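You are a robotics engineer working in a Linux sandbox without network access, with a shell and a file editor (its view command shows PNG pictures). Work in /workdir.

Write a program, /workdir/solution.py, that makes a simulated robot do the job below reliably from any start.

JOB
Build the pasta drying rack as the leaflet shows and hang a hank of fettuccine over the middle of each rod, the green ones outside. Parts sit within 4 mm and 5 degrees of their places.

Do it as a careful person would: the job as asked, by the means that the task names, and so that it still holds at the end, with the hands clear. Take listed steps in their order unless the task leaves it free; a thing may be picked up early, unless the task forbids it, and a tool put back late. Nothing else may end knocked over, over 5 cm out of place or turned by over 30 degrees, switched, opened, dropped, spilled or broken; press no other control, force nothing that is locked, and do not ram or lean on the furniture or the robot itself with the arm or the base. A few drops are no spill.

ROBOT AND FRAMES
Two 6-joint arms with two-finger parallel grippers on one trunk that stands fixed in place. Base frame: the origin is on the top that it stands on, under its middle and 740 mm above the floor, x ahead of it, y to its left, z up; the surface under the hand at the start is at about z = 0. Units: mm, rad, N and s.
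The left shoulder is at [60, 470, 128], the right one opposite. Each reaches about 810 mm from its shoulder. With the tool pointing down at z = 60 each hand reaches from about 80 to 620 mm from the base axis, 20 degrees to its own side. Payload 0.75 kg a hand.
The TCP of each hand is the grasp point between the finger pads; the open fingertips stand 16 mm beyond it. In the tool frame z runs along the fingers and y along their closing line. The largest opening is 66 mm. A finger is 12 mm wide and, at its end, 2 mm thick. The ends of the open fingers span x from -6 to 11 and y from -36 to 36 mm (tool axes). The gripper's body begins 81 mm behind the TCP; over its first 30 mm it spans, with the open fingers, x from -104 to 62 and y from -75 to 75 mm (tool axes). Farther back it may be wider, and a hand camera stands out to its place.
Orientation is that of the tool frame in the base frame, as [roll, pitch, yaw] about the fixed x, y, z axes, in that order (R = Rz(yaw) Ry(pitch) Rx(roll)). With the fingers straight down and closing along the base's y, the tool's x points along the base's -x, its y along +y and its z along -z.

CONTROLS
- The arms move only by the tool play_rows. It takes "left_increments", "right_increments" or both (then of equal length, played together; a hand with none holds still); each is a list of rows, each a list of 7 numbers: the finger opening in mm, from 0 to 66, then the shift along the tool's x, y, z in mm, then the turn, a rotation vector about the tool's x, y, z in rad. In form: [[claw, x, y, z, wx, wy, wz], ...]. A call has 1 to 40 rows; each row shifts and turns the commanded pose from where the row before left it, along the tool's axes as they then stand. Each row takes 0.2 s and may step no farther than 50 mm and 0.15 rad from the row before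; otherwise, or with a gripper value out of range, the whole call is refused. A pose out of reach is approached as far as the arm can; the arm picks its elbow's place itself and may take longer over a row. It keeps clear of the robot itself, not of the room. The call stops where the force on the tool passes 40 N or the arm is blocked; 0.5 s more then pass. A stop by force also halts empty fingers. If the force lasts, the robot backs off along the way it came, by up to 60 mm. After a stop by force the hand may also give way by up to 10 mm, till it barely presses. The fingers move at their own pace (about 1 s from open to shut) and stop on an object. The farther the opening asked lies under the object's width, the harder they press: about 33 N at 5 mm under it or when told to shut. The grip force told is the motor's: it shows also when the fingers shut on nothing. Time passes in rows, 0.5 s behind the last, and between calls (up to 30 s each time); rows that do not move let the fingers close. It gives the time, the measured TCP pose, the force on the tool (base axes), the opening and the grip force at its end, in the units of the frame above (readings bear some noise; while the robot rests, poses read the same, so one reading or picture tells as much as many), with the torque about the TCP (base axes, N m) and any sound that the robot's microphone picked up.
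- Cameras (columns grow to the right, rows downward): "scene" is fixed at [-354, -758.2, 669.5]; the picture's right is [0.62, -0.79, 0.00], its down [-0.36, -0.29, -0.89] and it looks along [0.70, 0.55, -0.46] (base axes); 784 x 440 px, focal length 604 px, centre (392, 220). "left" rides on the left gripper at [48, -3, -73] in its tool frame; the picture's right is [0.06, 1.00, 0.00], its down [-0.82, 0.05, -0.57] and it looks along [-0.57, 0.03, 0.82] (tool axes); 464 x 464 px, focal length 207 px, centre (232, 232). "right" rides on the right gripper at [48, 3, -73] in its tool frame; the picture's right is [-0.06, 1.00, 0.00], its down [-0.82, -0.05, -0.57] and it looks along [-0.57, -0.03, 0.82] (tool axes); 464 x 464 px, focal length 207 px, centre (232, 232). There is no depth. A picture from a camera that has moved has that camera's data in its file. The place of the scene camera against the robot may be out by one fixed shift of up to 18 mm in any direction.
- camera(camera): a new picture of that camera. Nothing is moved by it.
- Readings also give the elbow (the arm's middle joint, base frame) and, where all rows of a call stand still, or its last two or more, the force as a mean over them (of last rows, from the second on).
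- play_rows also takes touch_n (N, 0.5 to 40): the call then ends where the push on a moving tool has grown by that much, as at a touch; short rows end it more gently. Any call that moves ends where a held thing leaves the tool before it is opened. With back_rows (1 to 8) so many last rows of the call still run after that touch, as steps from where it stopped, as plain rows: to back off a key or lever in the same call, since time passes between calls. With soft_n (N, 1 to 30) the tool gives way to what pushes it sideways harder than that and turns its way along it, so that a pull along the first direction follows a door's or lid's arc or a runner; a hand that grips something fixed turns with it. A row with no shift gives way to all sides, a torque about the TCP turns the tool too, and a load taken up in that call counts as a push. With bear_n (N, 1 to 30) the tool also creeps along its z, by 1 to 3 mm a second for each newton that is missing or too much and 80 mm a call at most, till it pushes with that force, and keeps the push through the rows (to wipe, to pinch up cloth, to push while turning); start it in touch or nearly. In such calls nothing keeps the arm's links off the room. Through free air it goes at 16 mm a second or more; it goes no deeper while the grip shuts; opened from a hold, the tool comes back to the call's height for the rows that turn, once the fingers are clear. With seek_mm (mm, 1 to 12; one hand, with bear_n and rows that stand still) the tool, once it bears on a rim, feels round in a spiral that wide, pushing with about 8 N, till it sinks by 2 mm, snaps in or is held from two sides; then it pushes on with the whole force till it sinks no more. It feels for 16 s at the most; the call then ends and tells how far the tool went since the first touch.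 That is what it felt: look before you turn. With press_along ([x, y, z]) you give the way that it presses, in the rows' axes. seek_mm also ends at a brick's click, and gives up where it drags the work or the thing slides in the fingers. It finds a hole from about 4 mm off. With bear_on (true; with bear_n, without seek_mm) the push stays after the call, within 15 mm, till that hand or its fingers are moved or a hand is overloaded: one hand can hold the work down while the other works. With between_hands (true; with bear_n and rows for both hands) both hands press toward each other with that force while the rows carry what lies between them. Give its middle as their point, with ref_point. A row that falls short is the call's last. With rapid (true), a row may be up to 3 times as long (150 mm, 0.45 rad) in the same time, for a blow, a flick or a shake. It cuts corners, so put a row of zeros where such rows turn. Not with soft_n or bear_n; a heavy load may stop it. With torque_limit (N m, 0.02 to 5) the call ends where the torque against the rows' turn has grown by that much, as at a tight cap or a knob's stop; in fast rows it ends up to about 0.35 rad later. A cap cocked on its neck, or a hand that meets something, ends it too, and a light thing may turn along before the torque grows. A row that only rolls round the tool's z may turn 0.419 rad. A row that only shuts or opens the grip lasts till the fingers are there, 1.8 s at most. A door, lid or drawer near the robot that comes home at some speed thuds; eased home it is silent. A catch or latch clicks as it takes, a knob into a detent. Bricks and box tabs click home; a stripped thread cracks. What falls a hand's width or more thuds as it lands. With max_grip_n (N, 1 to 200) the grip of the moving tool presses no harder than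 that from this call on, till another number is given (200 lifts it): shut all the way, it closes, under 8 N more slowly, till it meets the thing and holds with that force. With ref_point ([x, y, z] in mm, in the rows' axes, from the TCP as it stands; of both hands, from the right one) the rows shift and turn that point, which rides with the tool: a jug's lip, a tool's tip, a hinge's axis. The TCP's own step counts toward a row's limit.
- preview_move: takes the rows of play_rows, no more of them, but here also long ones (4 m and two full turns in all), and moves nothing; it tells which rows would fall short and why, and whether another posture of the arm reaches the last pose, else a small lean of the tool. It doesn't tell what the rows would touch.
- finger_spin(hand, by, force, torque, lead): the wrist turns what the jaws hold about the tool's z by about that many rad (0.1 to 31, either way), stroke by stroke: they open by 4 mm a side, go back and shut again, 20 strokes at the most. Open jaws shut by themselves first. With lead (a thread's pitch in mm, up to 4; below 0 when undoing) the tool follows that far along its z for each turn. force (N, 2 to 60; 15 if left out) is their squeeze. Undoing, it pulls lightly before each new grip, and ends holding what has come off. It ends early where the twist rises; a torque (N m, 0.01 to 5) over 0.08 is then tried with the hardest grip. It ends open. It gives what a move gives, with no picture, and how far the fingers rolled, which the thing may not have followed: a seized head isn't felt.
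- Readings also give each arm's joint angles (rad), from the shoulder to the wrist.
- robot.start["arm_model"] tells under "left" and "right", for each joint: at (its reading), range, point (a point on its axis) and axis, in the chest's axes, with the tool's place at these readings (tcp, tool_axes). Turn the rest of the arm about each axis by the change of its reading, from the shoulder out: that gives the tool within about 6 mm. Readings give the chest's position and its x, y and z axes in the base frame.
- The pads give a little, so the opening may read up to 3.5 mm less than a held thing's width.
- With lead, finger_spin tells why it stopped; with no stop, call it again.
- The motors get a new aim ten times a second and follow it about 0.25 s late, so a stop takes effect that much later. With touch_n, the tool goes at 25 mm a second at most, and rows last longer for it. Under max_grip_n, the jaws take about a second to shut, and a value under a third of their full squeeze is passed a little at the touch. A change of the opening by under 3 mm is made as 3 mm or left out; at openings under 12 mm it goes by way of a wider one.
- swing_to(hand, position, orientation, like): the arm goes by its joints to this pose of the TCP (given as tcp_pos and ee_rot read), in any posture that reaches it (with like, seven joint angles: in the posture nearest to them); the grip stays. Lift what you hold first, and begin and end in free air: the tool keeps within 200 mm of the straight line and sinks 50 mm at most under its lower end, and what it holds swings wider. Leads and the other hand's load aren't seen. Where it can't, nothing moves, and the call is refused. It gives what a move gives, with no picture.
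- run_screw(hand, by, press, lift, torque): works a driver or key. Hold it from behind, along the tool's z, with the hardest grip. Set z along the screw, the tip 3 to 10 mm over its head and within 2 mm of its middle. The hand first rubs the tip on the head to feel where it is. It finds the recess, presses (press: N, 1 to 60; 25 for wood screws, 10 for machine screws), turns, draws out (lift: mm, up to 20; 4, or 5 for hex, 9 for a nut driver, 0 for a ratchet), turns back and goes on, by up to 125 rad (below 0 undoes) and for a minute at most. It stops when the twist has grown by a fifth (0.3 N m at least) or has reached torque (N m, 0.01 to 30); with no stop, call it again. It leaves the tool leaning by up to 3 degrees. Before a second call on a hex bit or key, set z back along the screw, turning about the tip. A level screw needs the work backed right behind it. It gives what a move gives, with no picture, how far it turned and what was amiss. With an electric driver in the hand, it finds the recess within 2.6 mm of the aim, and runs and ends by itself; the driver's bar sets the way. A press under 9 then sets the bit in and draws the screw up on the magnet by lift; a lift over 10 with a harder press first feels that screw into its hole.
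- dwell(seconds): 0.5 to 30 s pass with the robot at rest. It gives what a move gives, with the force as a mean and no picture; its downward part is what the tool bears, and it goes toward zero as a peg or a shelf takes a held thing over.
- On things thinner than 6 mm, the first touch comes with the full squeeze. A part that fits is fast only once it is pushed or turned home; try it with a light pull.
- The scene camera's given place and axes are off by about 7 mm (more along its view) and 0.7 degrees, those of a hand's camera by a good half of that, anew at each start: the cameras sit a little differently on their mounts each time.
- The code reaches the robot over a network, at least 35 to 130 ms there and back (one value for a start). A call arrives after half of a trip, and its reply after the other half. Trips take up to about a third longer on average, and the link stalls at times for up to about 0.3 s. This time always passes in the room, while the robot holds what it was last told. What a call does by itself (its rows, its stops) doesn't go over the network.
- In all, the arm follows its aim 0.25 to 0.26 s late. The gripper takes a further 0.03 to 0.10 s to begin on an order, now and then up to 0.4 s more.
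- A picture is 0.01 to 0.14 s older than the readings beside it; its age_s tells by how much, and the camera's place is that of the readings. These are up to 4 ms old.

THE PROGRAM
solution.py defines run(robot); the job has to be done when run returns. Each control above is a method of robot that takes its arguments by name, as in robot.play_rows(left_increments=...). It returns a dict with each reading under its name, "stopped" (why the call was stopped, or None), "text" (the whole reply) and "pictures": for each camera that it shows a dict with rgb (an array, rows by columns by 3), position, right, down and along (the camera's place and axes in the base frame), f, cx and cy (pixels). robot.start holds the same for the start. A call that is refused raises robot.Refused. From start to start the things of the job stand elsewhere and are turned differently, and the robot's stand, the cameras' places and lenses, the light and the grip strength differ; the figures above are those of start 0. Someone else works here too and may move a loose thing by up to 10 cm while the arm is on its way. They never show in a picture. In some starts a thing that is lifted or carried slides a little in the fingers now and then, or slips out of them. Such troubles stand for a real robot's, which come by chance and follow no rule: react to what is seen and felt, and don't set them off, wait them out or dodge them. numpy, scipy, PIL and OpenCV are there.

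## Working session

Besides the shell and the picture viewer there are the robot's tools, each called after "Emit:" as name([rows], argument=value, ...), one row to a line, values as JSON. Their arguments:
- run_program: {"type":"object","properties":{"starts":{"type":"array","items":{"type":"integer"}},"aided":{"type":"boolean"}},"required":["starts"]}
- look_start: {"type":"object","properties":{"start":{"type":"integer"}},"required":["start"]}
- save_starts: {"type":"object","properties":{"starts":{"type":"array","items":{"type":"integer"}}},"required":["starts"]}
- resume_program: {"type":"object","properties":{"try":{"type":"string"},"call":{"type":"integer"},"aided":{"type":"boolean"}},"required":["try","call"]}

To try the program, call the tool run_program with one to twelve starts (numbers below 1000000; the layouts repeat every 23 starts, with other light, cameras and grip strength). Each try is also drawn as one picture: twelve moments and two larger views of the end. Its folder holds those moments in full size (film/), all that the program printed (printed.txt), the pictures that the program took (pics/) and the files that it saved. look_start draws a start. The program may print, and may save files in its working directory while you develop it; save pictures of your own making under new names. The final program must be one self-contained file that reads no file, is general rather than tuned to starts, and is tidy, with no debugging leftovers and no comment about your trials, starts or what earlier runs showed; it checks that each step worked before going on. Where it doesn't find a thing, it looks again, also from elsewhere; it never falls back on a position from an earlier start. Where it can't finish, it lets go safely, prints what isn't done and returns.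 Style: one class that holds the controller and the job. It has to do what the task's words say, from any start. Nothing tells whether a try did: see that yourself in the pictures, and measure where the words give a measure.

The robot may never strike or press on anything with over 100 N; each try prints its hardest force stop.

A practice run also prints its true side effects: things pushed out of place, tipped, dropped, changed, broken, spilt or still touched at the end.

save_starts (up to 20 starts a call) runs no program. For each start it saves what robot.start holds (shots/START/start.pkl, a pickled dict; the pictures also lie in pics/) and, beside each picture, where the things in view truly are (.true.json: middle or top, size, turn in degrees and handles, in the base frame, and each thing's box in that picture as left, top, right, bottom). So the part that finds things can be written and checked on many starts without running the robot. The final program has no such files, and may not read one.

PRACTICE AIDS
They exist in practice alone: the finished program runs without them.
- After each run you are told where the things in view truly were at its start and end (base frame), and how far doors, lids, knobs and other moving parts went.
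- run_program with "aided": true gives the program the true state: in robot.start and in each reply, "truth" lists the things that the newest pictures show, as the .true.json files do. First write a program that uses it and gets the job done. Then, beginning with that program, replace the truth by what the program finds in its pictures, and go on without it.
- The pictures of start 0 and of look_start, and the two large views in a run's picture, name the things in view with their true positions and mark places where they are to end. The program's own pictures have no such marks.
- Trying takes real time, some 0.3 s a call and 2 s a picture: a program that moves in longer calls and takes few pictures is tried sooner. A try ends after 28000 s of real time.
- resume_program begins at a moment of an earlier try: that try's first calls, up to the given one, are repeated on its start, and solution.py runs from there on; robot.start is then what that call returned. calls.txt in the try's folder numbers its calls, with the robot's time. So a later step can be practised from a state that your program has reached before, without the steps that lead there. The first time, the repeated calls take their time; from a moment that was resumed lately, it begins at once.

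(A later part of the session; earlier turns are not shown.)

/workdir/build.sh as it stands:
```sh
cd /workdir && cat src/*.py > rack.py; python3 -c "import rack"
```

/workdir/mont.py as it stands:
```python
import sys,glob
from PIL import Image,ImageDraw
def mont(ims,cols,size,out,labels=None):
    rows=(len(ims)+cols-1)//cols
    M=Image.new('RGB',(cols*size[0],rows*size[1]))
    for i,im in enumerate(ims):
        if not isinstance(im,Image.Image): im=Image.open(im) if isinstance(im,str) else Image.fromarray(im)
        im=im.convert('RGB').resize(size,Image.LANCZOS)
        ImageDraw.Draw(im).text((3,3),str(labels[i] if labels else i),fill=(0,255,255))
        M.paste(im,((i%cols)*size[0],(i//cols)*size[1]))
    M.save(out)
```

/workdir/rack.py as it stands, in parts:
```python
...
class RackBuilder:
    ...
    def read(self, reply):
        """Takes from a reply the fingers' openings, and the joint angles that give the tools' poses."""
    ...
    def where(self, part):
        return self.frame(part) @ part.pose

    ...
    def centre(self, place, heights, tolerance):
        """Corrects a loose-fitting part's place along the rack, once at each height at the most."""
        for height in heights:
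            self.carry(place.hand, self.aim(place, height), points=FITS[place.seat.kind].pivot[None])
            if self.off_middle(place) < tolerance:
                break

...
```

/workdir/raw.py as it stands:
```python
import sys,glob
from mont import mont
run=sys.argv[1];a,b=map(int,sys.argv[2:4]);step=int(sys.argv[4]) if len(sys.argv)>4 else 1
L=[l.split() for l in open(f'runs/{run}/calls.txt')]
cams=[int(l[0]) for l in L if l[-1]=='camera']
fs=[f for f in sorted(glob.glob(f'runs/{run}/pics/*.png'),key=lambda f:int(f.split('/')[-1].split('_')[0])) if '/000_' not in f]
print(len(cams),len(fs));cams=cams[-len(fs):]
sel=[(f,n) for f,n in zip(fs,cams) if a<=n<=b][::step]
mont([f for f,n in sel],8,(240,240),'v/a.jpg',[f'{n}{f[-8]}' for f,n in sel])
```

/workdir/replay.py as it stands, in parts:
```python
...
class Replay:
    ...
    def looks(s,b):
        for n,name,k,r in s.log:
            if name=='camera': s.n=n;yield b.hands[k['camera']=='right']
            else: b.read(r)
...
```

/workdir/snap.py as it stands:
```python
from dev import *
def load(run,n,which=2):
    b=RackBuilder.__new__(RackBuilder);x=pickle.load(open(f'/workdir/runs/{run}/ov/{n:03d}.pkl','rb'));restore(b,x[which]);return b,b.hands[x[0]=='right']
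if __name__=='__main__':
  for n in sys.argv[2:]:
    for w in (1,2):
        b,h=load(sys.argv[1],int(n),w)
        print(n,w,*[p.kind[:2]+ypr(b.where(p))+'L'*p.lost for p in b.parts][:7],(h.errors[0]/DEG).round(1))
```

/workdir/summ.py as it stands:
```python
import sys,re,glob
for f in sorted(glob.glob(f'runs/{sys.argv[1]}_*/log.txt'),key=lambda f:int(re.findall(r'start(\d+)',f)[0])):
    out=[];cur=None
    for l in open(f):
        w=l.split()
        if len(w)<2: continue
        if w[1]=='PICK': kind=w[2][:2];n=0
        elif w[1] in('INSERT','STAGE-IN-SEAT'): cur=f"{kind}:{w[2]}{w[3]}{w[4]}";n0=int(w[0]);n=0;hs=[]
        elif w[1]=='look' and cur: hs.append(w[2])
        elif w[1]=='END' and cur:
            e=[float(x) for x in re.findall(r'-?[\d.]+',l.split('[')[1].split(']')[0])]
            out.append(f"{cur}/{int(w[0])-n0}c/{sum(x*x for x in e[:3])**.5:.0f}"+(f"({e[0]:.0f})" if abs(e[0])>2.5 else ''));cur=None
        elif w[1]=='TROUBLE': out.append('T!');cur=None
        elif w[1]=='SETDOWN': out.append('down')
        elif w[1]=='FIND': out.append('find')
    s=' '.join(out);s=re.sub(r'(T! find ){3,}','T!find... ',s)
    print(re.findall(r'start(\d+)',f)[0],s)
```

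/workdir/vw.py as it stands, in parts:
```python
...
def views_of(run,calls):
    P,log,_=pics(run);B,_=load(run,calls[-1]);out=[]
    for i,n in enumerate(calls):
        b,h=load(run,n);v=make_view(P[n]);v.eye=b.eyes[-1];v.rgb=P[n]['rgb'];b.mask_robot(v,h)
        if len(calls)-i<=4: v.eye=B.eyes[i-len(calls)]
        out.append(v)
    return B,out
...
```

Emit:
run_program(starts=[216,239,234,243,236,241], aided=true)

```text
start 216: the program ran to its end; ended at 815 s after 491 calls; force stops 0; side effects: none; picture: runs/037_start216/film.png
truly, at the start (base frame, mm): drying rack base middle [371.0, -29.0, 12.0], turned 156.0 degrees; rack post middle [417.0, 265.0, 101.0], turned -90.0 degrees; notched arm middle [325.0, -247.0, 17.0], turned -90.0 degrees; rack post middle [417.0, 170.0, 101.0], turned -90.0 degrees; notched arm middle [369.0, -186.0, 13.0], turned 95.0 degrees; drying rod middle [230.0, 245.0, 22.0], turned -90.0 degrees; spinach fettuccine hank middle [235.0, -395.0, 59.0], turned -90.0 degrees; drying rod middle [273.0, 245.0, 22.0], turned -90.0 degrees; egg fettuccine hank middle [295.0, -395.0, 59.0], turned -90.0 degrees; drying rod middle [316.0, 245.0, 22.0], turned -90.0 degrees; egg fettuccine hank middle [415.0, -395.0, 59.0], turned -90.0 degrees; drying rod middle [359.0, 245.0, 22.0], turned -90.0 degrees; spinach fettuccine hank middle [355.0, -395.0, 59.0], turned -90.0 degrees; rod tray middle [325.0, 245.0, 11.0], turned -90.0 degrees; pasta tray middle [325.0, -335.0, 12.0], turned -90.0 degrees; leaflet middle [610.0, -380.0, 133.0], turned -90.0 degrees
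truly, at the end (base frame, mm): drying rack base middle [371.0, -29.0, 12.0], turned 156.0 degrees; rack post middle [284.0, 10.0, 101.0], turned -114.0 degrees; notched arm middle [458.0, -67.0, 182.0], turned -24.0 degrees; rack post middle [458.0, -67.0, 101.0], turned -24.0 degrees; notched arm middle [284.0, 10.0, 182.0], turned 157.0 degrees; drying rod middle [384.0, -2.0, 189.0], turned 156.0 degrees; spinach fettuccine hank middle [404.0, 44.0, 143.0], turned 156.0 degrees; drying rod middle [359.0, -56.0, 189.0], turned 156.0 degrees; egg fettuccine hank middle [359.0, -56.0, 143.0], turned 156.0 degrees; drying rod middle [403.0, 44.0, 189.0], turned 156.0 degrees; egg fettuccine hank middle [385.0, -2.0, 143.0], turned 156.0 degrees; drying rod middle [340.0, -102.0, 189.0], turned 156.0 degrees; spinach fettuccine hank middle [339.0, -101.0, 143.0], turned -24.0 degrees; pasta tray middle [325.0, -335.0, 12.0], turned -90.0 degrees; rod tray middle [324.0, 245.0, 11.0], turned -90.0 degrees; leaflet middle [610.0, -380.0, 133.0], turned -90.0 degrees
35 find bar
128 setdown bar
302 adjust rod
The rack is built and the pasta hangs on it.
JUDGE ro1/0/0 ro0/0/0 ro1/0/0 ro2/0/0 ye0/0/0 ye2/0/0 ba1/0/0 ba0/1/0 po0/0/0 po1/0/0 gr0/0/0 gr1/0/0

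start 239: the program ran to its end; ended at 752 s after 435 calls; force stops 0; side effects: none; picture: runs/037_start239/film.png
truly, at the start (base frame, mm): drying rack base middle [371.0, -29.0, 12.0], turned 156.0 degrees; rack post middle [417.0, 265.0, 101.0], turned -90.0 degrees; notched arm middle [325.0, -247.0, 17.0], turned -90.0 degrees; rack post middle [417.0, 170.0, 101.0], turned -90.0 degrees; notched arm middle [369.0, -186.0, 13.0], turned 95.0 degrees; drying rod middle [230.0, 245.0, 22.0], turned -90.0 degrees; spinach fettuccine hank middle [235.0, -395.0, 59.0], turned -90.0 degrees; drying rod middle [273.0, 245.0, 22.0], turned -90.0 degrees; egg fettuccine hank middle [295.0, -395.0, 59.0], turned -90.0 degrees; drying rod middle [316.0, 245.0, 22.0], turned -90.0 degrees; egg fettuccine hank middle [415.0, -395.0, 59.0], turned -90.0 degrees; drying rod middle [359.0, 245.0, 22.0], turned -90.0 degrees; spinach fettuccine hank middle [355.0, -395.0, 59.0], turned -90.0 degrees; rod tray middle [325.0, 245.0, 11.0], turned -90.0 degrees; pasta tray middle [325.0, -335.0, 12.0], turned -90.0 degrees; leaflet middle [610.0, -380.0, 133.0], turned -90.0 degrees
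truly, at the end (base frame, mm): drying rack base middle [371.0, -29.0, 12.0], turned 156.0 degrees; rack post middle [284.0, 9.0, 101.0], turned -114.0 degrees; notched arm middle [458.0, -68.0, 182.0], turned -25.0 degrees; rack post middle [458.0, -67.0, 101.0], turned -25.0 degrees; notched arm middle [284.0, 9.0, 182.0], turned -24.0 degrees; drying rod middle [384.0, -3.0, 189.0], turned 156.0 degrees; spinach fettuccine hank middle [403.0, 44.0, 143.0], turned 156.0 degrees; drying rod middle [403.0, 45.0, 189.0], turned 156.0 degrees; egg fettuccine hank middle [360.0, -58.0, 143.0], turned 156.0 degrees; drying rod middle [360.0, -57.0, 189.0], turned 156.0 degrees; egg fettuccine hank middle [384.0, -2.0, 143.0], turned 156.0 degrees; drying rod middle [337.0, -101.0, 189.0], turned 156.0 degrees; spinach fettuccine hank middle [337.0, -102.0, 143.0], turned 156.0 degrees; pasta tray middle [325.0, -335.0, 12.0], turned -90.0 degrees; rod tray middle [324.0, 245.0, 11.0], turned -90.0 degrees; leaflet middle [610.0, -380.0, 133.0], turned -90.0 degrees
35 find bar
The rack is built and the pasta hangs on it.
JUDGE ro2/0/0 ro1/0/0 ro1/0/0 ro2/0/0 ye2/0/1 ye1/0/0 ba0/1/0 ba1/0/0 po1/0/0 po1/1/0 gr1/0/0 gr1/0/0

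start 234: the program ran to its end; ended at 832 s after 518 calls; force stops 0; side effects: none; picture: runs/037_start234/film.png
truly, at the start (base frame, mm): drying rack base middle [253.0, -48.0, 12.0], turned 76.0 degrees; rack post middle [417.0, 265.0, 101.0], turned -90.0 degrees; notched arm middle [325.0, -247.0, 17.0], turned -90.0 degrees; rack post middle [417.0, 170.0, 101.0], turned -90.0 degrees; notched arm middle [325.0, -307.0, 17.0], turned -90.0 degrees; drying rod middle [230.0, 245.0, 22.0], turned -90.0 degrees; spinach fettuccine hank middle [235.0, -395.0, 59.0], turned -90.0 degrees; drying rod middle [273.0, 245.0, 22.0], turned -90.0 degrees; egg fettuccine hank middle [295.0, -395.0, 59.0], turned -90.0 degrees; drying rod middle [316.0, 245.0, 22.0], turned -90.0 degrees; egg fettuccine hank middle [495.0, -415.0, 38.0], turned 90.0 degrees; drying rod middle [359.0, 245.0, 22.0], turned -90.0 degrees; spinach fettuccine hank middle [355.0, -395.0, 59.0], turned -90.0 degrees; rod tray middle [325.0, 245.0, 11.0], turned -90.0 degrees; pasta tray middle [325.0, -335.0, 12.0], turned -90.0 degrees; leaflet middle [611.0, -333.0, 133.0], turned -88.0 degrees
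truly, at the end (base frame, mm): drying rack base middle [253.0, -48.0, 12.0], turned 75.0 degrees; rack post middle [230.0, -140.0, 101.0], turned -104.0 degrees; notched arm middle [230.0, -140.0, 182.0], turned 76.0 degrees; rack post middle [278.0, 44.0, 101.0], turned -105.0 degrees; notched arm middle [278.0, 44.0, 182.0], turned 77.0 degrees; drying rod middle [283.0, -54.0, 189.0], turned 75.0 degrees; spinach fettuccine hank middle [331.0, -67.0, 143.0], turned 75.0 degrees; drying rod middle [225.0, -40.0, 189.0], turned 75.0 degrees; egg fettuccine hank middle [283.0, -56.0, 143.0], turned 76.0 degrees; drying rod middle [176.0, -28.0, 189.0], turned 75.0 degrees; egg fettuccine hank middle [225.0, -41.0, 143.0], turned -104.0 degrees; drying rod middle [332.0, -66.0, 189.0], turned 76.0 degrees; spinach fettuccine hank middle [176.0, -29.0, 143.0], turned -105.0 degrees; pasta tray middle [324.0, -335.0, 12.0], turned -90.0 degrees; rod tray middle [325.0, 245.0, 11.0], turned -90.0 degrees; leaflet middle [613.0, -333.0, 133.0], turned -88.0 degrees
33 find yellow hank
289 adjust rod
319 adjust rod
356 setdown yellow hank
The rack is built and the pasta hangs on it.
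JUDGE ro2/0/0 ro1/0/0 ro1/0/0 ro3/1/0 ye1/1/0 ye1/1/0 ba2/1/0 ba0/2/0 po2/1/0 po0/0/0 gr2/0/0 gr2/0/0

start 243: the program ran to its end; ended at 788 s after 487 calls; force stops 0; side effects: none; picture: runs/037_start243/film.png
truly, at the start (base frame, mm): drying rack base middle [367.0, -34.0, 12.0], turned -16.0 degrees; rack post middle [415.0, 278.0, 101.0], turned -85.0 degrees; notched arm middle [325.0, -247.0, 17.0], turned -90.0 degrees; rack post middle [423.0, 183.0, 101.0], turned -85.0 degrees; notched arm middle [325.0, -307.0, 17.0], turned -90.0 degrees; drying rod middle [230.0, 242.0, 22.0], turned -85.0 degrees; spinach fettuccine hank middle [235.0, -395.0, 59.0], turned -90.0 degrees; drying rod middle [273.0, 246.0, 22.0], turned -85.0 degrees; egg fettuccine hank middle [295.0, -395.0, 59.0], turned -90.0 degrees; drying rod middle [316.0, 249.0, 22.0], turned -85.0 degrees; egg fettuccine hank middle [493.0, -396.0, 39.0], turned -90.0 degrees; drying rod middle [359.0, 253.0, 22.0], turned -85.0 degrees; spinach fettuccine hank middle [355.0, -395.0, 59.0], turned -90.0 degrees; rod tray middle [325.0, 250.0, 11.0], turned -85.0 degrees; pasta tray middle [325.0, -335.0, 12.0], turned -90.0 degrees; leaflet middle [610.0, -380.0, 133.0], turned -90.0 degrees
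truly, at the end (base frame, mm): drying rack base middle [368.0, -35.0, 12.0], turned -16.0 degrees; rack post middle [276.0, -9.0, 101.0], turned -106.0 degrees; notched arm middle [276.0, -8.0, 182.0], turned 164.0 degrees; rack post middle [459.0, -60.0, 101.0], turned -106.0 degrees; notched arm middle [459.0, -60.0, 182.0], turned 164.0 degrees; drying rod middle [359.0, -63.0, 189.0], turned 164.0 degrees; spinach fettuccine hank middle [346.0, -111.0, 143.0], turned -16.0 degrees; drying rod middle [375.0, -5.0, 189.0], turned -16.0 degrees; egg fettuccine hank middle [360.0, -63.0, 143.0], turned -16.0 degrees; drying rod middle [390.0, 42.0, 189.0], turned 164.0 degrees; egg fettuccine hank middle [376.0, -5.0, 143.0], turned 164.0 degrees; drying rod middle [347.0, -111.0, 189.0], turned 164.0 degrees; spinach fettuccine hank middle [390.0, 42.0, 143.0], turned -16.0 degrees; pasta tray middle [325.0, -335.0, 12.0], turned -90.0 degrees; rod tray middle [325.0, 250.0, 11.0], turned -85.0 degrees; leaflet middle [611.0, -380.0, 133.0], turned -90.0 degrees
35 find yellow hank
196 adjust rod
296 adjust rod
332 setdown yellow hank
The rack is built and the pasta hangs on it.
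JUDGE ro1/0/0 ro2/0/0 ro0/0/0 ro1/0/0 ye1/0/0 ye1/0/0 ba1/0/0 ba1/0/0 po1/0/0 po1/0/0 gr1/0/0 gr0/0/0

start 236: the program ran to its end; ended at 1001 s after 518 calls; force stops 24, the hardest at 46 N; side effects: none; picture: runs/037_start236/film.png
truly, at the start (base frame, mm): drying rack base middle [247.0, -60.0, 12.0], turned -169.0 degrees; rack post middle [417.0, 265.0, 101.0], turned -90.0 degrees; notched arm middle [325.0, -247.0, 17.0], turned -92.0 degrees; rack post middle [417.0, 170.0, 101.0], turned -90.0 degrees; notched arm middle [322.0, -327.0, 17.0], turned 80.0 degrees; drying rod middle [230.0, 245.0, 22.0], turned -90.0 degrees; spinach fettuccine hank middle [229.0, -391.0, 59.0], turned -92.0 degrees; drying rod middle [273.0, 245.0, 22.0], turned -90.0 degrees; egg fettuccine hank middle [289.0, -394.0, 59.0], turned -92.0 degrees; drying rod middle [316.0, 245.0, 22.0], turned -90.0 degrees; egg fettuccine hank middle [490.0, -405.0, 35.0], turned -92.0 degrees; drying rod middle [359.0, 245.0, 22.0], turned -90.0 degrees; spinach fettuccine hank middle [349.0, -396.0, 59.0], turned -92.0 degrees; pasta tray middle [321.0, -335.0, 12.0], turned -92.0 degrees; leaflet middle [615.0, -326.0, 133.0], turned -91.0 degrees; rod tray middle [325.0, 245.0, 11.0], turned -90.0 degrees
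truly, at the end (base frame, mm): drying rack base middle [247.0, -58.0, 12.0], turned -169.0 degrees; rack post middle [340.0, -40.0, 101.0], turned -79.0 degrees; notched arm middle [340.0, -40.0, 182.0], turned 11.0 degrees; rack post middle [154.0, -76.0, 101.0], turned -80.0 degrees; notched arm middle [154.0, -76.0, 182.0], turned 10.0 degrees; drying rod middle [253.0, -88.0, 189.0], turned 11.0 degrees; spinach fettuccine hank middle [229.0, -391.0, 59.0], turned -92.0 degrees; drying rod middle [242.0, -29.0, 189.0], turned 11.0 degrees; egg fettuccine hank middle [289.0, -394.0, 59.0], turned -92.0 degrees; drying rod middle [261.0, -137.0, 189.0], turned 11.0 degrees; egg fettuccine hank middle [499.0, -406.0, 12.0], turned -92.0 degrees; drying rod middle [232.0, 20.0, 189.0], turned 11.0 degrees; spinach fettuccine hank middle [349.0, -396.0, 59.0], turned -92.0 degrees; pasta tray middle [321.0, -335.0, 12.0], turned -92.0 degrees; rod tray middle [325.0, 245.0, 11.0], turned -90.0 degrees
 (the readings are from after the stop); the commanded pose is now the measured one []
471 Trouble: the right arm was stopped: stopped in row 9 (right hand): the force on the tool passed its limit at 40 N (the readings are from after the stop); the commanded pose is now the measured one
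  !! 477 play_rows stopped in row 9 (right hand): the force on the tool passed its limit at 40 N (the readings are from after the stop); the commanded pose is now the measured one []
477 Trouble: the right arm was stopped: stopped in row 9 (right hand): the force on the tool passed its limit at 40 N (the readings are from after the stop); the commanded pose is now the measured one
  !! 483 play_rows stopped in row 9 (right hand): the force on the tool passed its limit at 40 N (the readings are from after the stop); the commanded pose is now the measured one []
483 Trouble: the right arm was stopped: stopped in row 9 (right hand): the force on the tool passed its limit at 40 N (the readings are from after the stop); the commanded pose is now the measured one
  !! 489 play_rows stopped in row 9 (right hand): the force on the tool passed its limit at 40 N (the readings are from after the stop); the commanded pose is now the measured one []
489 Trouble: the right arm was stopped: stopped in row 9 (right hand): the force on the tool passed its limit at 40 N (the readings are from after the stop); the commanded pose is now the measured one
  !! 495 play_rows stopped in row 9 (right hand): the force on the tool passed its limit at 40 N (the readings are from after the stop); the commanded pose is now the measured one []
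495 Trouble: the right arm was stopped: stopped in row 9 (right hand): the force on the tool passed its limit at 40 N (the readings are from after the stop); the commanded pose is now the measured one
  !! 501 play_rows stopped in row 9 (right hand): the force on the tool passed its limit at 40 N (the readings are from after the stop); the commanded pose is now the measured one []
501 Trouble: the right arm was stopped: stopped in row 9 (right hand): the force on the tool passed its limit at 40 N (the readings are from after the stop); the commanded pose is now the measured one
511 Trouble: the fingers have missed the yellow hank
Not done: a yellow hank is not placed; a yellow hank is not placed; a green hank is not placed; a green hank is not placed.
JUDGE ro1/0/0 ro1/0/0 ro1/0/0 ro1/0/0 ye320/13/0 ye423/13/93 ba0/0/0 ba0/1/0 po0/0/0 po0/1/0 gr270/13/0 gr286/13/0

start 241: the program ran to its end; ended at 1005 s after 582 calls; force stops 0; side effects: none; picture: runs/037_start241/film.png
truly, at the start (base frame, mm): drying rack base middle [276.0, -26.0, 12.0], turned -26.0 degrees; rack post middle [417.0, 265.0, 101.0], turned -90.0 degrees; notched arm middle [331.0, -220.0, 17.0], turned -92.0 degrees; rack post middle [417.0, 170.0, 101.0], turned -90.0 degrees; notched arm middle [329.0, -280.0, 17.0], turned -92.0 degrees; drying rod middle [230.0, 245.0, 22.0], turned -90.0 degrees; spinach fettuccine hank middle [236.0, -365.0, 59.0], turned -92.0 degrees; drying rod middle [273.0, 245.0, 22.0], turned -90.0 degrees; egg fettuccine hank middle [292.0, -328.0, 59.0], turned -169.0 degrees; drying rod middle [316.0, 245.0, 22.0], turned -90.0 degrees; egg fettuccine hank middle [416.0, -371.0, 59.0], turned -92.0 degrees; drying rod middle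 [359.0, 245.0, 22.0], turned -90.0 degrees; spinach fettuccine hank middle [356.0, -369.0, 59.0], turned -92.0 degrees; rod tray middle [325.0, 245.0, 11.0], turned -90.0 degrees; pasta tray middle [328.0, -308.0, 12.0], turned -92.0 degrees; leaflet middle [610.0, -383.0, 133.0], turned -90.0 degrees
truly, at the end (base frame, mm): drying rack base middle [276.0, -24.0, 12.0], turned -26.0 degrees; rack post middle [190.0, 17.0, 101.0], turned -116.0 degrees; notched arm middle [362.0, -66.0, 182.0], turned 154.0 degrees; rack post middle [361.0, -66.0, 101.0], turned -116.0 degrees; notched arm middle [191.0, 17.0, 182.0], turned 153.0 degrees; drying rod middle [289.0, 3.0, 189.0], turned -26.0 degrees; spinach fettuccine hank middle [311.0, 47.0, 143.0], turned -26.0 degrees; drying rod middle [262.0, -52.0, 189.0], turned -26.0 degrees; egg fettuccine hank middle [289.0, 3.0, 143.0], turned -26.0 degrees; drying rod middle [312.0, 47.0, 189.0], turned 154.0 degrees; egg fettuccine hank middle [263.0, -51.0, 143.0], turned -26.0 degrees; drying rod middle [239.0, -96.0, 189.0], turned -26.0 degrees; spinach fettuccine hank middle [241.0, -97.0, 143.0], turned -26.0 degrees; pasta tray middle [328.0, -308.0, 12.0], turned -92.0 degrees; rod tray middle [325.0, 245.0, 11.0], turned -90.0 degrees; leaflet middle [610.0, -383.0, 133.0], turned -90.0 degrees
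33 find yellow hank
  !! 148 play_rows stopped in row 5 (right hand): the held thing left the tool; the commanded pose is now the measured one []
148 Trouble: the right arm was stopped: stopped in row 5 (right hand): the held thing left the tool; the commanded pose is now the measured one
152 find bar
248 adjust rod
409 setdown green hank
428 setdown green hank
445 setdown green hank
462 setdown green hank
The rack is built and the pasta hangs on it.
JUDGE ro0/0/0 ro1/0/0 ro1/0/0 ro2/0/0 ye0/0/0 ye0/0/1 ba1/0/0 ba1/1/0 po1/0/0 po1/0/0 gr1/0/0 gr1/0/0
```

```bash
cd /workdir && grep -nE "SURVEY|FIND|found" runs/037_start236/log.txt | cut -c1-420; awk '$1>=270' runs/037_start236/log.txt | grep -v "  at " | cut -c1-150 | head -70; python3 summ.py 037 | cut -c1-330
```

```text
33:35 SURVEY ro(329,242,11 y-91 t0) ro(232,243,22 y-90 t0) ro(276,241,22 y-91 t1) ro(319,242,22 y-91 t0) ro(362,240,22 y-90 t1) po(421,260,101 y-90 t0) po(419,165,101 y-90 t0) pa(319,-340,12 y-93 t0) ba(324,-252,17 y-93 t1) ba(320,-332,17 y-101 t1) gr(225,-395,59 y-94 t0) gr(344,-401,59 y-93 t0) ye(284,-398,60 y-93 t0) ye(406,-403,59 y-94 t2)L le(789,-402,133 y56 t30) ba(248,-63,12 y-170 t0)
34:35 FIND yellow hank (406,-403,59 y-94 t2)
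43:46 found (484,-411,37 y-92 t68)
276:340 FIND yellow hank (483,-409,35 y-92 t68)
285:352 found (492,-411,15 y-93 t93)
272   look l ba99/75 pa100/40 ro100/46 ro*94/52 ro98/23 ro95/25 ba96/25 gr91/21
275   look l ba99/76 ro100/30 pa100/21 ro98/65 ro93/86 ro98/74 ro92/49 ba100/32 ba89/44 po98/12 po100/20 gr92/36 gr95/14 ye87/23
275 END [ 0.  -0.6 -0.  -0.1  0.6  0.7] (240,-31,189 y-170 t0)
278   look r ba90/44 ro90/92 ro97/71 ro93/115 ro94/61 ba86/114 ba84/116 po89/26 po93/28
280   look r ba90/35 pa100/20 ro95/80 ro82/76 ro89/68 ro90/70 ba86/97 ba79/117 po86/12 po81/17
280 ADJUST [-2.7 -0.2  0.4  0.1 -0.1  0.1]
280 PICK rod r w12 l15 c0.1+0.0 at [243. -31. 190.] t 532.1 cpu 126
282   look r ro93/41 pa100/18 ro97/41 ro92/79 ro94/60 ba92/52
284   look r ro100/36 pa100/14 ro93/26 ro94/62 ro99/47 ba88/57 po94/12
288   look r ba99/43 ro100/34 ro100/13 ro*98/43 ro97/34 ba90/25
288 held 10.4 [ 1.3  0.3  1.  -0.2 -0.1 -0.2]
290   look l ba98/74 ro86/50 ro94/53 ro*97/71 ro88/35 ro95/68 ba91/69 ba88/74 po99/13 po99/25
292   look r ba100/42 ro100/35 ro100/13 ro*95/46 ro98/35 ba91/27
293   look l ba98/74 ro94/50 ro96/53 ro*93/75 ro88/35 ro95/68 ba93/64 ba89/72 po98/13 po99/25
297   look r ba96/46 ro100/35 ro*93/45 ro97/33 ba89/26
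298   look l ba97/73 ro96/49 ro78/54 ro*95/67 ro93/34 ro95/68 ba92/73 ba87/76 po98/14 po99/27
301   look r ba96/13 ro100/40 pa100/18 ro98/41 ro96/82 ro84/60 ba95/49
302   look l ba98/78 ro96/48 ro92/72 ro93/82 ro93/51 ro95/63 ba92/68 ba94/87 po100/13 po100/26
302 END [-0.3 -0.3  0.4  0.1  0.1  0.2] (240,-31,189 y-170 t0)
302 INSPECT [-1.5 -0.5  0.7 -0.3  0.3  0.3] [-0.3 -0.3  0.4  0.1  0.1  0.2] [-0.5  0.6  0.3 -0.4  0.1  0.1] [ 1.   0.7  0.2 -0.1 -0.1 -0.2]
305   look r ba86/40 ro93/93 ro98/71 ro92/122 ro91/61 ba86/112 ba86/118 po92/26 po90/26
307   look r ba86/64 ro86/83 ro93/80 ro94/67 ro89/69 ba88/97 ba79/97 po83/21 po100/12
307 ADJUST [-2.3 -0.5  0.7 -0.4  0.2  0.2]
307 PICK rod l w12 l15 c0.1+0.0 at [233.  19. 190.] t 568.3 cpu 129
309   look l ba97/68 ro100/38 pa100/33 ro99/73 ro96/66 ro98/48 ro92/86 ba99/38 ba86/44 po100/27
311   look l ba97/98 ro100/33 pa100/29 ro100/49 ro95/54 ro91/22 ro95/71 ba89/49 po98/29
316   look l ba95/97 ro100/28 ro93/26 ro100/46 ro*97/52 ba95/21 po93/31
316 held 10.4 [-0.2 -0.4  1.1 -0.  -0.1  0. ]
318   look r ba95/67 ro99/45 pa100/14 ro83/78 ro91/70 ro97/55 ro*92/58 ba89/125 ba95/41 po94/21
320   look l ba94/97 ro100/26 ro99/28 ro100/44 ro*90/52 ba88/22 po88/27
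321   look r ba96/67 ro100/45 ro85/78 ro91/71 ro96/55 ro*88/56 ba87/127 ba93/41 po94/22
324   look l ba93/99 ro100/25 ro96/22 ro100/43 ro*92/49 ba94/27 po91/29
325   look r ba96/67 ro100/45 ro81/87 ro90/70 ro96/55 ro*90/55 ba89/122 ba98/42 po92/22
328   look l ba95/67 ro99/37 pa100/34 ro99/72 ro92/65 ro96/47 ro90/88 ba94/27 ba89/45 po90/26
328      truth drying rod [232.0, 20.0, 189.0] 11.0 23
329   look r ba94/65 ro99/45 ro78/88 ro92/70 ro97/55 ro89/70 ba87/127 ba97/43 po92/22
329 END [ 0.5  0.1  0.6 -0.1  0.   0.1] (231,17,190 y-170 t0)
329 INSPECT [ 0.5  0.1  0.6 -0.1  0.   0.1] [-0.1 -0.2  0.2 -0.  -0.2  0.1] [-1.4  0.5  0.4 -0.4  0.1 -0.1] [ 0.7  0.3  0.2 -0.2  0.  -0.3]
332   look r ba86/42 ro92/92 ro98/69 ro95/121 ro90/61 ba89/117 ba86/116 po94/26 po95/28
334   look r ba87/65 ro88/85 ro93/79 ro92/68 ro88/67 ba86/89 ba85/90 po93/19
334 INSPECT [-0.6  0.3  0.5 -0.1  0.   0. ] [-0.6 -0.2  0.2 -0.1 -0.  -0. ] [-0.8  0.4  0.2 -0.2  0.1 -0.1] [ 1.   0.1  0.  -0.1  0.2 -0.2]
334 PICK yellow hank r w50 l8f c2.9+0.0 at [ 483. -409.   35.] t 609.6 cpu 137
336   look r le35/41 ye51/66
336      truth egg fettuccine hank [498.0, -406.0, 18.0] -92.0 87
336      truth leaflet [644.0, -340.0, 133.0] -89.0 0
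338   look r ye41/74 le11/41
338      truth egg fettuccine hank [499.0, -406.0, 12.0] -92.0 93
338      truth leaflet [655.0, -339.0, 135.0] -89.0 2
338 TROUBLE the yellow hank is not where it was
340 FIND yellow hank (483,-409,35 y-92 t68)
344   look r pa93/47 le20/90
344      truth leaflet [652.0, -339.0, 133.0] -89.0 0
346   look r pa98/44 gr78/53 ye92/51
348   look r pa82/63 gr98/40 ye90/46 le47/22
348   recognise yellow hank 130 True 1.26/0.86 (493,-411,13 y87 t94)
350   look r pa100/26 gr88/32 ye95/21 ye97/58
352   look r pa100/43 ro70/27 ro91/39 ba77/26 po82/34 gr100/15 ye84/62
352   recognise yellow hank 15 True 1.35/0.85 (492,-412,15 y-93 t93)
352 found (492,-411,15 y-93 t93)
352 PICK yellow hank r w50 l3f c4.0+0.9 at [ 492. -411.   15.] t 664.7 cpu 163
354   look r ye100/66 le18/40
354      truth leaflet [661.0, -339.0, 137.0] -90.0 3
356   look r ye99/61 le26/42
356      truth leaflet [664.0, -339.0, 138.0] -90.0 4
357 TROUBLE the right arm was stopped: stopped in row 9 (right hand): the force on the tool passed its limit at 46 N (the readings are from after the 
359 PICK yellow hank r w50 l3f c7.0+1.2 at [ 492. -411.   14.] t 691.5 cpu 167
361   look r ye100/66 le7/43
361      truth leaflet [656.0, -339.0, 134.0] -90.0 1
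363   look r ye100/62 le22/44
363      truth leaflet [660.0, -339.0, 136.0] -90.0 3
216 find po:lw22l45/20c/0 po:lw22l45/30c/0 down ba:rw24l15/21c/1 ba:rw24l45f/19c/1 ro:lw12l60/16c/1 ro:lw12l45/16c/2 ro:lw12l33/16c/1 ro:lw12l31f/19c/0 ye:rw22l32/42c/1 ye:rw22l29/24c/1 gr:rw50l46f/24c/1 gr:rw22l16/27c/1
234 find po:lw22l45/20c/1 po:lw22l46/20c/1 ba:rw47l30/21c/1 ba:rw47l15/18c/1 ro:lw12l33/18c/1 ro:lw12l34f/17c/2 ro:lw12l14/17c/0 ro:lw12l21f/27c/1 down ye:rw22l15/25c/1 ye:rw22l15/26c/2 gr:rw22l18/26c/1 gr:rw22l15/26c/1
236 find po:rw22l60/20c/1 po:lw22l30/20c/1 ba:rw47l15/19c/0 ba:rw47l15/19c/0 ro:lw12l45/20c/1 ro:lw12l15/19c/0 ro:lw12l30f/16c/1 ro:lw12l15/16c/1 T! find T! T! T! T! T! T! T! T! T! T! T! T! T! T! T! T! T! T! T! T! T! T! T! T! T!
239 find po:lw22l45/20c/1 po:lw22l45/29c/1 ba:rw24l15/18c/1 ba:rw24l45f/19c/1 ro:lw12l60f/15c/1 ro:lw12l45/16c/1 ro:lw12l33/16c/1 ro:lw12l30f/26c/1 ye:rw22l30/25c/1 ye:rw22l29/29c/1 gr:rw50l46f/24c/0 gr:rw22l3/25c/2
241 find po:lw22l45/21c/1 po:lw22l45/23c/1 ba:rw47l30/19c/1 T! find ba:rw24l15/18c/1 ro:lw12l45/16c/1 ro:lw12l30/16c/2 ro:lw12l30/16c/1 ro:lw12l15/16c/1 ye:rw22l18/24c/0 ye:rw22l1f/26c/3 down down down down gr:lw50l75f/27c/1 gr:rw22l1/58c/1
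243 find po:lw22l60/22c/1 po:lw22l45/20c/1 ba:rw24l15/19c/1 ba:rw24l45f/18c/1 ro:lw12l60/17c/3(3) ro:lw12l30/15c/1 ro:lw12l33f/17c/2 ro:lw12l21/16c/1 down ye:rw22l18/26c/1 ye:rw22l16/25c/2 gr:rw50l33f/25c/1 gr:rw22l15/25c/1
```

```bash
cd /workdir && sed -n 1,33p runs/037_start236/log.txt | cut -c1-130 | grep -vE "recognise (rod|post|bar|green|yellow)"; python3 raw.py 037_start236 1 46 1; python3 - <<'E'
import glob,re
for f in sorted(glob.glob('runs/03[2-7]_*/log.txt')):
    t=open(f).read();m=re.findall(r'recognise leaflet (.*)',t);q=[int(a) for a,n in re.findall(r' le(\d+)/(\d+)',t) if int(n)>=30]
    import numpy as np
    print(f[5:-8][-8:],*[x[4:] for x in m],'q',np.percentile(q,[10,50]).round() if q else '',end=' | ')
E
```

```text
1   look l 
2   look r 
5   look l 
7   look l ro95/64 ro89/59 ro87/61 ro86/63 ro78/71 po91/59 po95/21
9   look l ro98/77 ro96/61 ro89/73 ro92/63 ro90/58 po97/48 po97/48
11   look l ro100/69 ro91/58 ro86/67 ro93/64 ro94/62 po95/41 po97/50
14   look r 
16   look r 
18   look r pa100/73 ba89/97 ba96/107 gr100/24 gr98/27 ye98/28 ye36/31
20   look r pa97/73 ba93/93 ba92/99 gr98/27 gr99/26 ye91/30 ye44/44
22   look r pa97/58 ba91/114 ba89/102 gr98/37 gr89/27 ye96/32 ye65/22
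22   recognise pasta tray 0 True 1.41/0.91 (318,-335,9 y-93 t1)
22   recognise leaflet 200 True 1.20/0.80 (789,-393,127 y57 t32)
24   look r pa100/31 ba94/84
26   look r pa100/12 ba92/15
28   look r pa100/24 ba97/76
31   look l 
33   look l 
35   look l ro100/17
35 SURVEY ro(329,242,11 y-91 t0) ro(232,243,22 y-90 t0) ro(276,241,22 y-91 t1) ro(319,242,22 y-91 t0) ro(362,240,22 y-90 t1) po(42
188 188
start127 True 1.35/0.95 (603,-300,134 y-94 t31) q [100. 100.] | start129 True 1.32/0.92 (596,-372,134 y-91 t31) q [100. 100.] | start130 True 1.32/0.92 (584,-421,136 y-87 t30) q [97. 99.] | start131 True 1.32/0.92 (594,-382,134 y-90 t31) q [ 98. 100.] | start132 True 1.31/0.91 (594,-407,133 y-92 t31) q [ 95. 100.] | start133 True 1.30/0.90 (601,-415,133 y-90 t31) q [ 99. 100.] | start134 True 1.32/0.92 (608,-459,131 y-88 t31) q [97. 99.] | start135 True 1.31/0.91 (588,-466,134 y-89 t31) q [100. 100.] | start136 True 1.33/0.93 (592,-368,132 y-89 t31) q [ 98. 100.] | start137 True 1.43/0.93 (594,-375,132 y-91 t31) q  | start138 True 1.32/0.92 (595,-470,134 y-90 t31) q [94. 99.] | start144 True 1.29/0.89 (594,-334,131 y-92 t30) q [ 95. 100.] | start145 True 1.32/0.92 (592,-471,134 y-93 t31) q [ 98. 100.] | start146 True 1.29/0.89 (584,-483,131 y-91 t28) q [ 99. 100.] | start147 True 1.34/0.94 (601,-375,134 y-90 t30) q [ 98. 100.] | start148 True 1.32/0.92 (588,-366,132 y-90 t31) q [ 98. 100.] | start149 True 1.34/0.94 (592,-381,135 y-90 t30) q [93. 97.] | start150 True 1.34/0.94 (602,-292,135 y-93 t30) q [ 97. 100.] | start151 True 1.26/0.86 (598,-377,134 y-91 t31) q [ 94. 100.] | start152 True 1.35/0.95 (598,-371,131 y-91 t30) q [100. 100.] | start153 True 1.34/0.94 (587,-428,135 y-88 t30) q  | start154 True 1.33/0.93 (596,-380,132 y-90 t30) q [ 93. 100.] | start155 True 1.33/0.93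 (597,-414,132 y-93 t31) q [ 99. 100.] | start156 True 1.31/0.91 (603,-418,134 y-90 t31) q [ 98. 100.] | start157 True 1.32/0.92 (608,-453,131 y-88 t31) q [ 96. 100.] | start158 True 1.30/0.90 (586,-468,134 y-90 t30) q [ 99. 100.] | start159 True 1.30/0.90 (592,-376,131 y-90 t30) q [ 98. 100.] | start160 True 1.32/0.92 (591,-370,134 y-91 t31) q [ 96. 100.] | start161 True 1.34/0.94 (595,-467,137 y-91 t30) q [ 96. 100.] | start162 True 1.34/0.94 (589,-392,133 y-90 t30) q [ 98. 100.] | start200 True 1.34/0.94 (594,-379,136 y-90 t31) q [ 99. 100.] | start201 True 1.35/0.95 (597,-411,130 y-93 t29) q [ 97. 100.] | start202 True 1.35/0.85 (581,-409,135 y-91 t30) q [ 98. 100.] | start203 True 1.34/0.94 (604,-460,135 y-90 t31) q [ 93. 100.] | start204 True 1.33/0.93 (586,-470,134 y-90 t31) q [ 95. 100.] | start205 True 1.33/0.93 (592,-370,136 y-91 t30) q [ 98. 100.] | start206 True 1.40/0.90 (593,-373,133 y-93 t30) q [ 98. 100.] | start207 True 1.32/0.92 (598,-459,134 y-90 t31) q [ 97. 100.] | start208 True 1.32/0.92 (586,-402,139 y-91 t30) q [100. 100.] | start209 True 1.31/0.91 (598,-387,133 y-92 t30) q [95. 99.] | start210 True 1.33/0.93 (588,-558,131 y-91 t31) q [100. 100.] | start211 True 1.39/0.89 (588,-334,135 y-88 t30) q [ 98. 100.] | start216 True 1.30/0.90 (592,-370,132 y-89 t31) q [ 99. 100.] | start234 True 1.38/0.88 (590,-328,139 y-90 t30) q [ 96. 100.] | start236 True 1.20/0.80 (789,-393,127 y57 t32) q [11. 20.] | start239 True 1.34/0.94 (598,-381,130 y-91 t29) q [ 98. 100.] | start241 True 1.34/0.94 (588,-371,136 y-90 t30) q [90. 98.] | start243 True 1.27/0.87 (594,-365,131 y-89 t28) q [ 95. 100.] | 
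```

View /workdir/v/a.jpg

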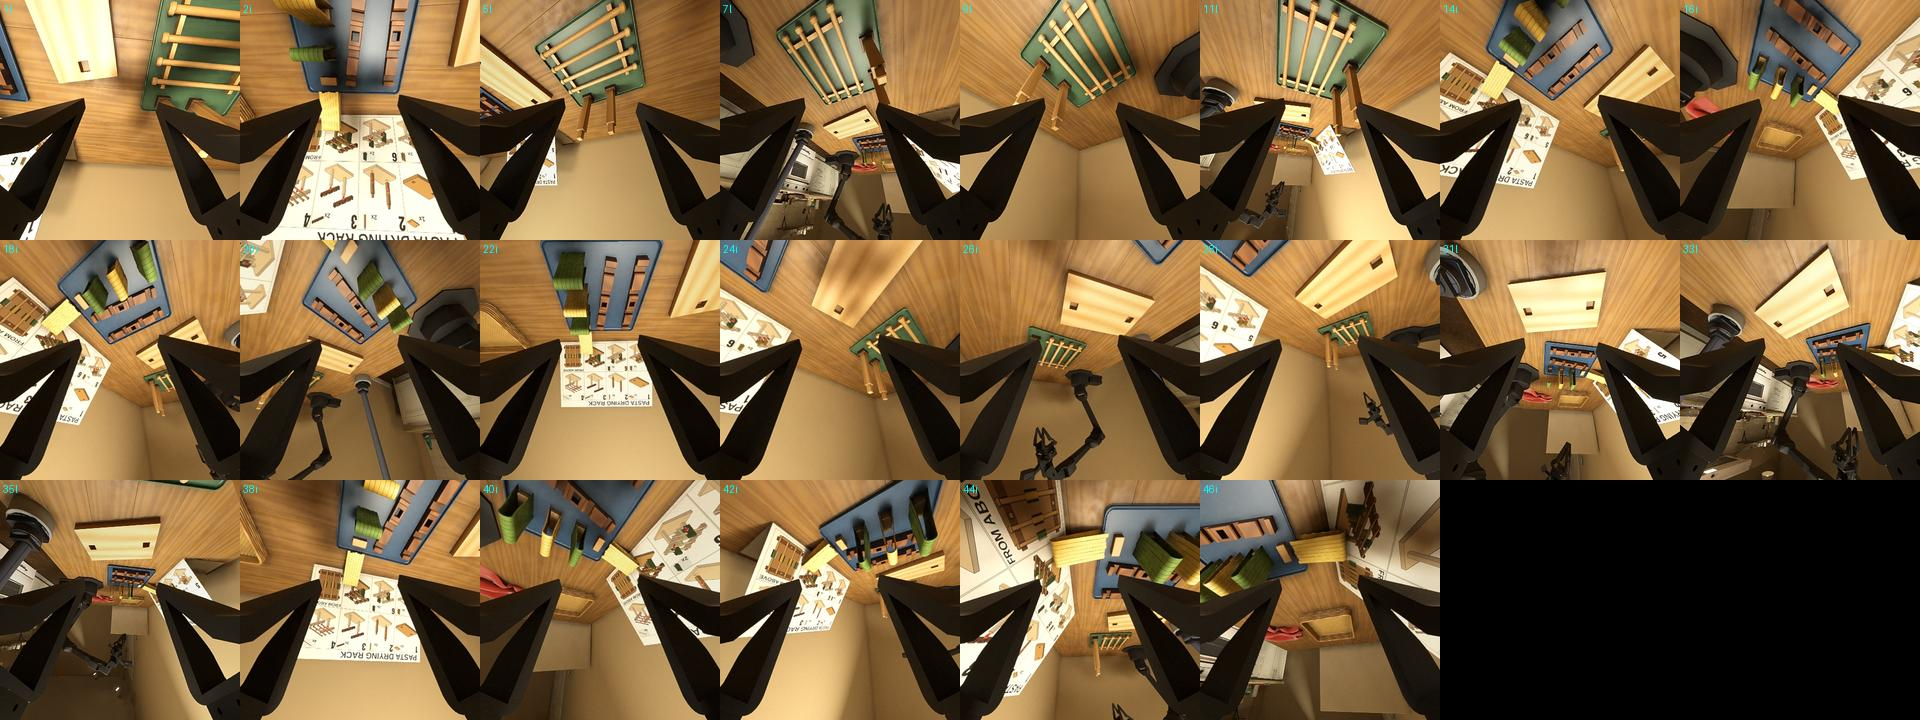

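```bash
cd /workdir && cat rb.py | head -50; cat rb.sh; head -c 600 runs/037_start236/pics/$(ls runs/037_start236/pics | sed -n 9p); ls runs/037_start236/pics | sed -n 1,12p | tr '\n' ' '; ls shots | tr '\n' ' '
```

```text
"recall of the first-stage searches"
from ds import *
import importlib
def build():
    out=[]
    C=[c for c in cases('03[1-9]*') if c[3]>50]
    known_truth={('030_start120','post'):(219,-45,35),('030_start118','rod'):(360,190,21)}
    for c in finds('030*'):
        if c[3]>50 and (c[0],c[1]) in known_truth and 70<c[2][0]<200: C.append((*c,np.array(known_truth[c[0],c[1]],float)))
    for run,kind,calls,reach,verdict,rest,truth in C:
        b,V,part,known=setup(run,calls,kind,rest)
        if norm((b.where(part)[:3,3]-truth)[:2])<1.5 and abs(b.where(part)[0,0]-1)<1e-6: continue
        out.append((run,kind,calls,reach,truth,b.where(part),known,[(dict(rgb=v.rgb,f=v.f,cx=v.centre[0]+.5,cy=v.centre[1]+.5),v.eye.pose,np.minimum(v.depth,6e4).astype(np.float16)) for v in V]))
    pickle.dump(out,open('rb.pkl','wb'))
def views(c):
    V=[]
    for p,E,d in c[7]:
        v=make_view(p);v.eye=Record(pose=E);v.depth=d.astype(np.float32);v.rgb=p['rgb'];V.append(v)
    return V
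if __name__=='__main__':
    if sys.argv[1]=='build': build();sys.exit()
    C=[c for c in pickle.load(open('rb.pkl','rb')) if re.search(sys.argv[2],f'{c[0]} {c[1]} {c[2][0]}')]
    for c in C[int(sys.argv[1])::2]:
        run,kind,calls,reach,truth,last,known,_=c;V=views(c);t=time.time()
        F=[search(kind,V,known,last,reach,np.random.default_rng(s)) for s in range(3)]
        print(kind,run[:3],run[-3:],calls[0],reach,*['%s%.2f'%('+' if norm(f.pose[:3,3]-truth)<20 else '-',f.merit) for f in F],'%.1fs'%((time.time()-t)/3),flush=True)
cd /workdir; sh build.sh; (timeout 570 python3 rb.py 0 "$1" > o1.txt & timeout 570 python3 rb.py 1 "$1" > o2.txt; wait); cat o1.txt o2.txt | sort
{"position": [337.7, -308.2, 301.6], "right": [0.0564, 0.9984, -0.0048], "down": [0.8239, -0.0438, 0.5651], "along": [0.564, -0.0358, -0.825], "f": 207.2, "cx": 232.0, "cy": 232.0, "age_s": 0.042}000_left.json 000_left.png 000_right.json 000_right.png 000_scene.json 000_scene.png 001_left.json 001_left.png 002_right.json 002_right.png 006_left.json 006_left.png 0 1 10 11 12 13 14 15 16 17 18 19 2 20 21 22 3 4 5 6 7 8 9 
```

```bash
cd /workdir && cat ds.py | head -40
```

```text
"candidates of the logged searches, labelled by the truth"
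from vw import *
import glob,re
def cases(pattern):
    for f in sorted(glob.glob(f'runs/{pattern}/log.txt')):
        looks=[];pend=[];on=False
        for l in open(f):
            w=l.split()
            if w[1]=='FIND': looks=[];on=True
            if w[1]=='look': looks.append(int(w[0]))
            m=re.search(r'recognise (\D+) (\d+) (True|False) (.*)',l)
            if m and on: pend.append((f[5:-8],m[1],looks[-3:],int(m[2]),m[3],m[4]))
            if w[1] in('found','TROUBLE'): on=False
            if w[1]=='DROP': pend=[]
            m=re.search(r'TRUTH (\D+) \[(.*)\]',l)
            if m:
                for p in pend:
                    if p[1]==m[1]: yield (*p,np.array(m[2].split(),float))
                pend=[]
def setup(run,calls,kind,rest):
    b,V=views_of(run,calls)
    at=np.array(re.findall(r'\((-?\d+),(-?\d+),(-?\d+)',rest)[0],float)
    part=([p for p in b.parts if p.kind==kind and p.lost] or sorted([p for p in b.parts if p.kind==kind],key=lambda p:norm(b.where(p)[:3,3]-at)))[0]
    known=[(BOARD if o is b.base else o.shape.boxes,b.where(o)) for o in b.parts if not o.lost and o is not part]
    return b,V,part,known
def feats(kind,S,T,known):
    q=[]
    for level in (3.,1.5,.6):
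        doubt=np.diag(np.repeat([level,level/70],3)**2)
        F=[f for s in S if (f:=fit_edges(s.view,MODELS[kind],s.back@T,doubt,[(bx,s.back@U) for bx,U in known]))]
        q.append(sum(f.quality*f.count for f in F)/(sum(f.count for f in F)+8))
    return q+[sum(f.count for f in F),outline_score(kind,S,T[None],0)[0],outline_score(kind,S,T[None],1)[0],tint_score(kind,S,T[None])[0]]
if __name__=='__main__':
    out=[]
    for run,kind,calls,reach,verdict,rest,truth in list(cases(sys.argv[1]))[int(sys.argv[2])::2]:
        if reach<50: continue
        b,V,part,known=setup(run,calls,kind,rest);S=[clues(v,kind,known) for v in V];rng=np.random.default_rng(0);form=OUTLINES[kind]
        ver=lambda T:max((refine(kind,S,T@pose(R),known) for R in form.flips),key=lambda fit:fit.support*(1+.2*fit.pose[2,2]))
        C=[]
        for mid,r in ((truth,12),(b.where(part)[:3,3],200),(b.where(part)[:3,3]+[0,150,0],120),(b.where(part)[:3,3]-[0,150,0],120)):
```

```bash
cd /workdir && cat vw.py | head -20; cat > lb.py <<'E'
"leaflet search benchmark: build the cases"
from vw import *
import glob,re,json
out=[]
for f in sorted(glob.glob('runs/03[0-7]_*/log.txt')):
    run=f[5:-8];looks=[]
    for l in open(f):
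        w=l.split()
        if w[1]=='look': looks.append(int(w[0]))
        if 'recognise leaflet' in l: break
    else: continue
    try: b,V=views_of(run,looks[-3:])
    except Exception as e: print(run,e);continue
    s=int(run.split('start')[1])%23
    T=[t for g in glob.glob(f'shots/{s}/pics/*.true.json') for t in json.load(open(g)) if t['name']=='leaflet']
    tray=[p for p in b.parts if p.kind=='pasta tray'][0]
    known=[(o.shape.boxes,b.where(o)) for o in b.parts if not o.lost]
    out.append((run,np.array(T[0]['centre']) if T else None,tray.pose,known,[(dict(rgb=v.rgb,f=v.f,cx=v.centre[0]+.5,cy=v.centre[1]+.5),v.eye.pose,np.minimum(v.depth,6e4).astype(np.float16)) for v in V]))
pickle.dump(out,open('lb.pkl','wb'));print(len(out),sum(c[1] is None for c in out))
print(sorted({(int(c[0].split('start')[1])%23,*(c[1]-c[2][:3,3]).round(-1)[:2].tolist()) for c in out if c[1] is not None}))
E
timeout 550 python3 lb.py | cut -c1-900
```

```text
"rebuilds the views of logged looks"
from snap import *
def views_of(run,calls):
    P,log,_=pics(run);B,_=load(run,calls[-1]);out=[]
    for i,n in enumerate(calls):
        b,h=load(run,n);v=make_view(P[n]);v.eye=b.eyes[-1];v.rgb=P[n]['rgb'];b.mask_robot(v,h)
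        if len(calls)-i<=4: v.eye=B.eyes[i-len(calls)]
        out.append(v)
    return B,out
def draw(views,kind,poses,f='v/a.jpg',z=1.0):
    ims=[]
    for v in views:
        im=cv2.resize(v.rgb,None,fx=z,fy=z)
        for T,c in zip(poses,[(0,255,255),(255,0,0),(255,0,255),(0,0,255)]):
            M=inverse(v.eye.pose)@T;p,_,_=edge_samples(v,MODELS[kind],M,(),3)
            for u in project(v,apply(M,p))*z: cv2.circle(im,(int(u[0]+.5),int(u[1]+.5)),0,c,-1)
        ims.append(im)
    cv2.imwrite(f,np.hstack(ims)[...,::-1])
def finds(pattern):
    "(run, kind, look calls, reach, verdict, line, truths after) of each logged search"Traceback (most recent call last):
  File "/workdir/lb.py", line 15, in <module>
    T=[t for g in glob.glob(f'shots/{s}/pics/*.true.json') for t in json.load(open(g)) if t['name']=='leaflet']
                                                                                          ~^^^^^^^^
TypeError: string indices must be integers, not 'str'
```

```bash
cd /workdir && python3 -c "
import json,glob
j=json.load(open(glob.glob('shots/3/pics/*scene.true.json')[0]));print({k:type(v) for k,v in j.items()})
print([t for v in j.values() if isinstance(v,list) for t in v if isinstance(t,dict) and t.get('name')=='leaflet'])" && sed -i "s/for t in json.load(open(g)) if t\['name'\]=='leaflet'/for v in json.load(open(g)).values() if isinstance(v,list) for t in v if isinstance(t,dict) and t['name']=='leaflet'/" lb.py && timeout 550 python3 lb.py | cut -c1-900
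```

```text
{'time_s': <class 'float'>, 'things': <class 'list'>}
[{'name': 'leaflet', 'centre': [610.0, -430.0, 133.0], 'size': [420.0, 193.0, 265.0], 'yaw': -90.0, 'tilt': 0, 'foot_top_z': [0.0, 265.0], 'box': [483, 90, 784, 405]}]
032_start129 [Errno 2] No such file or directory: '/workdir/runs/032_start129/dev.pkl'
032_start137 [Errno 2] No such file or directory: '/workdir/runs/032_start137/dev.pkl'
57 6
[(0, 290.0, -90.0), (0, 290.0, -80.0), (1, 290.0, -110.0), (1, 290.0, -100.0), (2, 280.0, -50.0), (2, 280.0, -40.0), (3, 290.0, -40.0), (4, 290.0, 0.0), (5, 290.0, -80.0), (6, 300.0, 10.0), (7, 290.0, -70.0), (8, 290.0, -50.0), (8, 290.0, -40.0), (11, 280.0, -80.0), (12, 280.0, 40.0), (12, 280.0, 50.0), (13, 280.0, -50.0), (14, 290.0, -40.0), (15, 300.0, -110.0), (16, 290.0, -50.0), (17, 280.0, -40.0), (18, 300.0, -10.0), (19, 290.0, -80.0), (19, 290.0, -70.0), (20, 290.0, -40.0), (21, 280.0, -70.0), (22, 280.0, -20.0), (22, 290.0, -30.0)]
```

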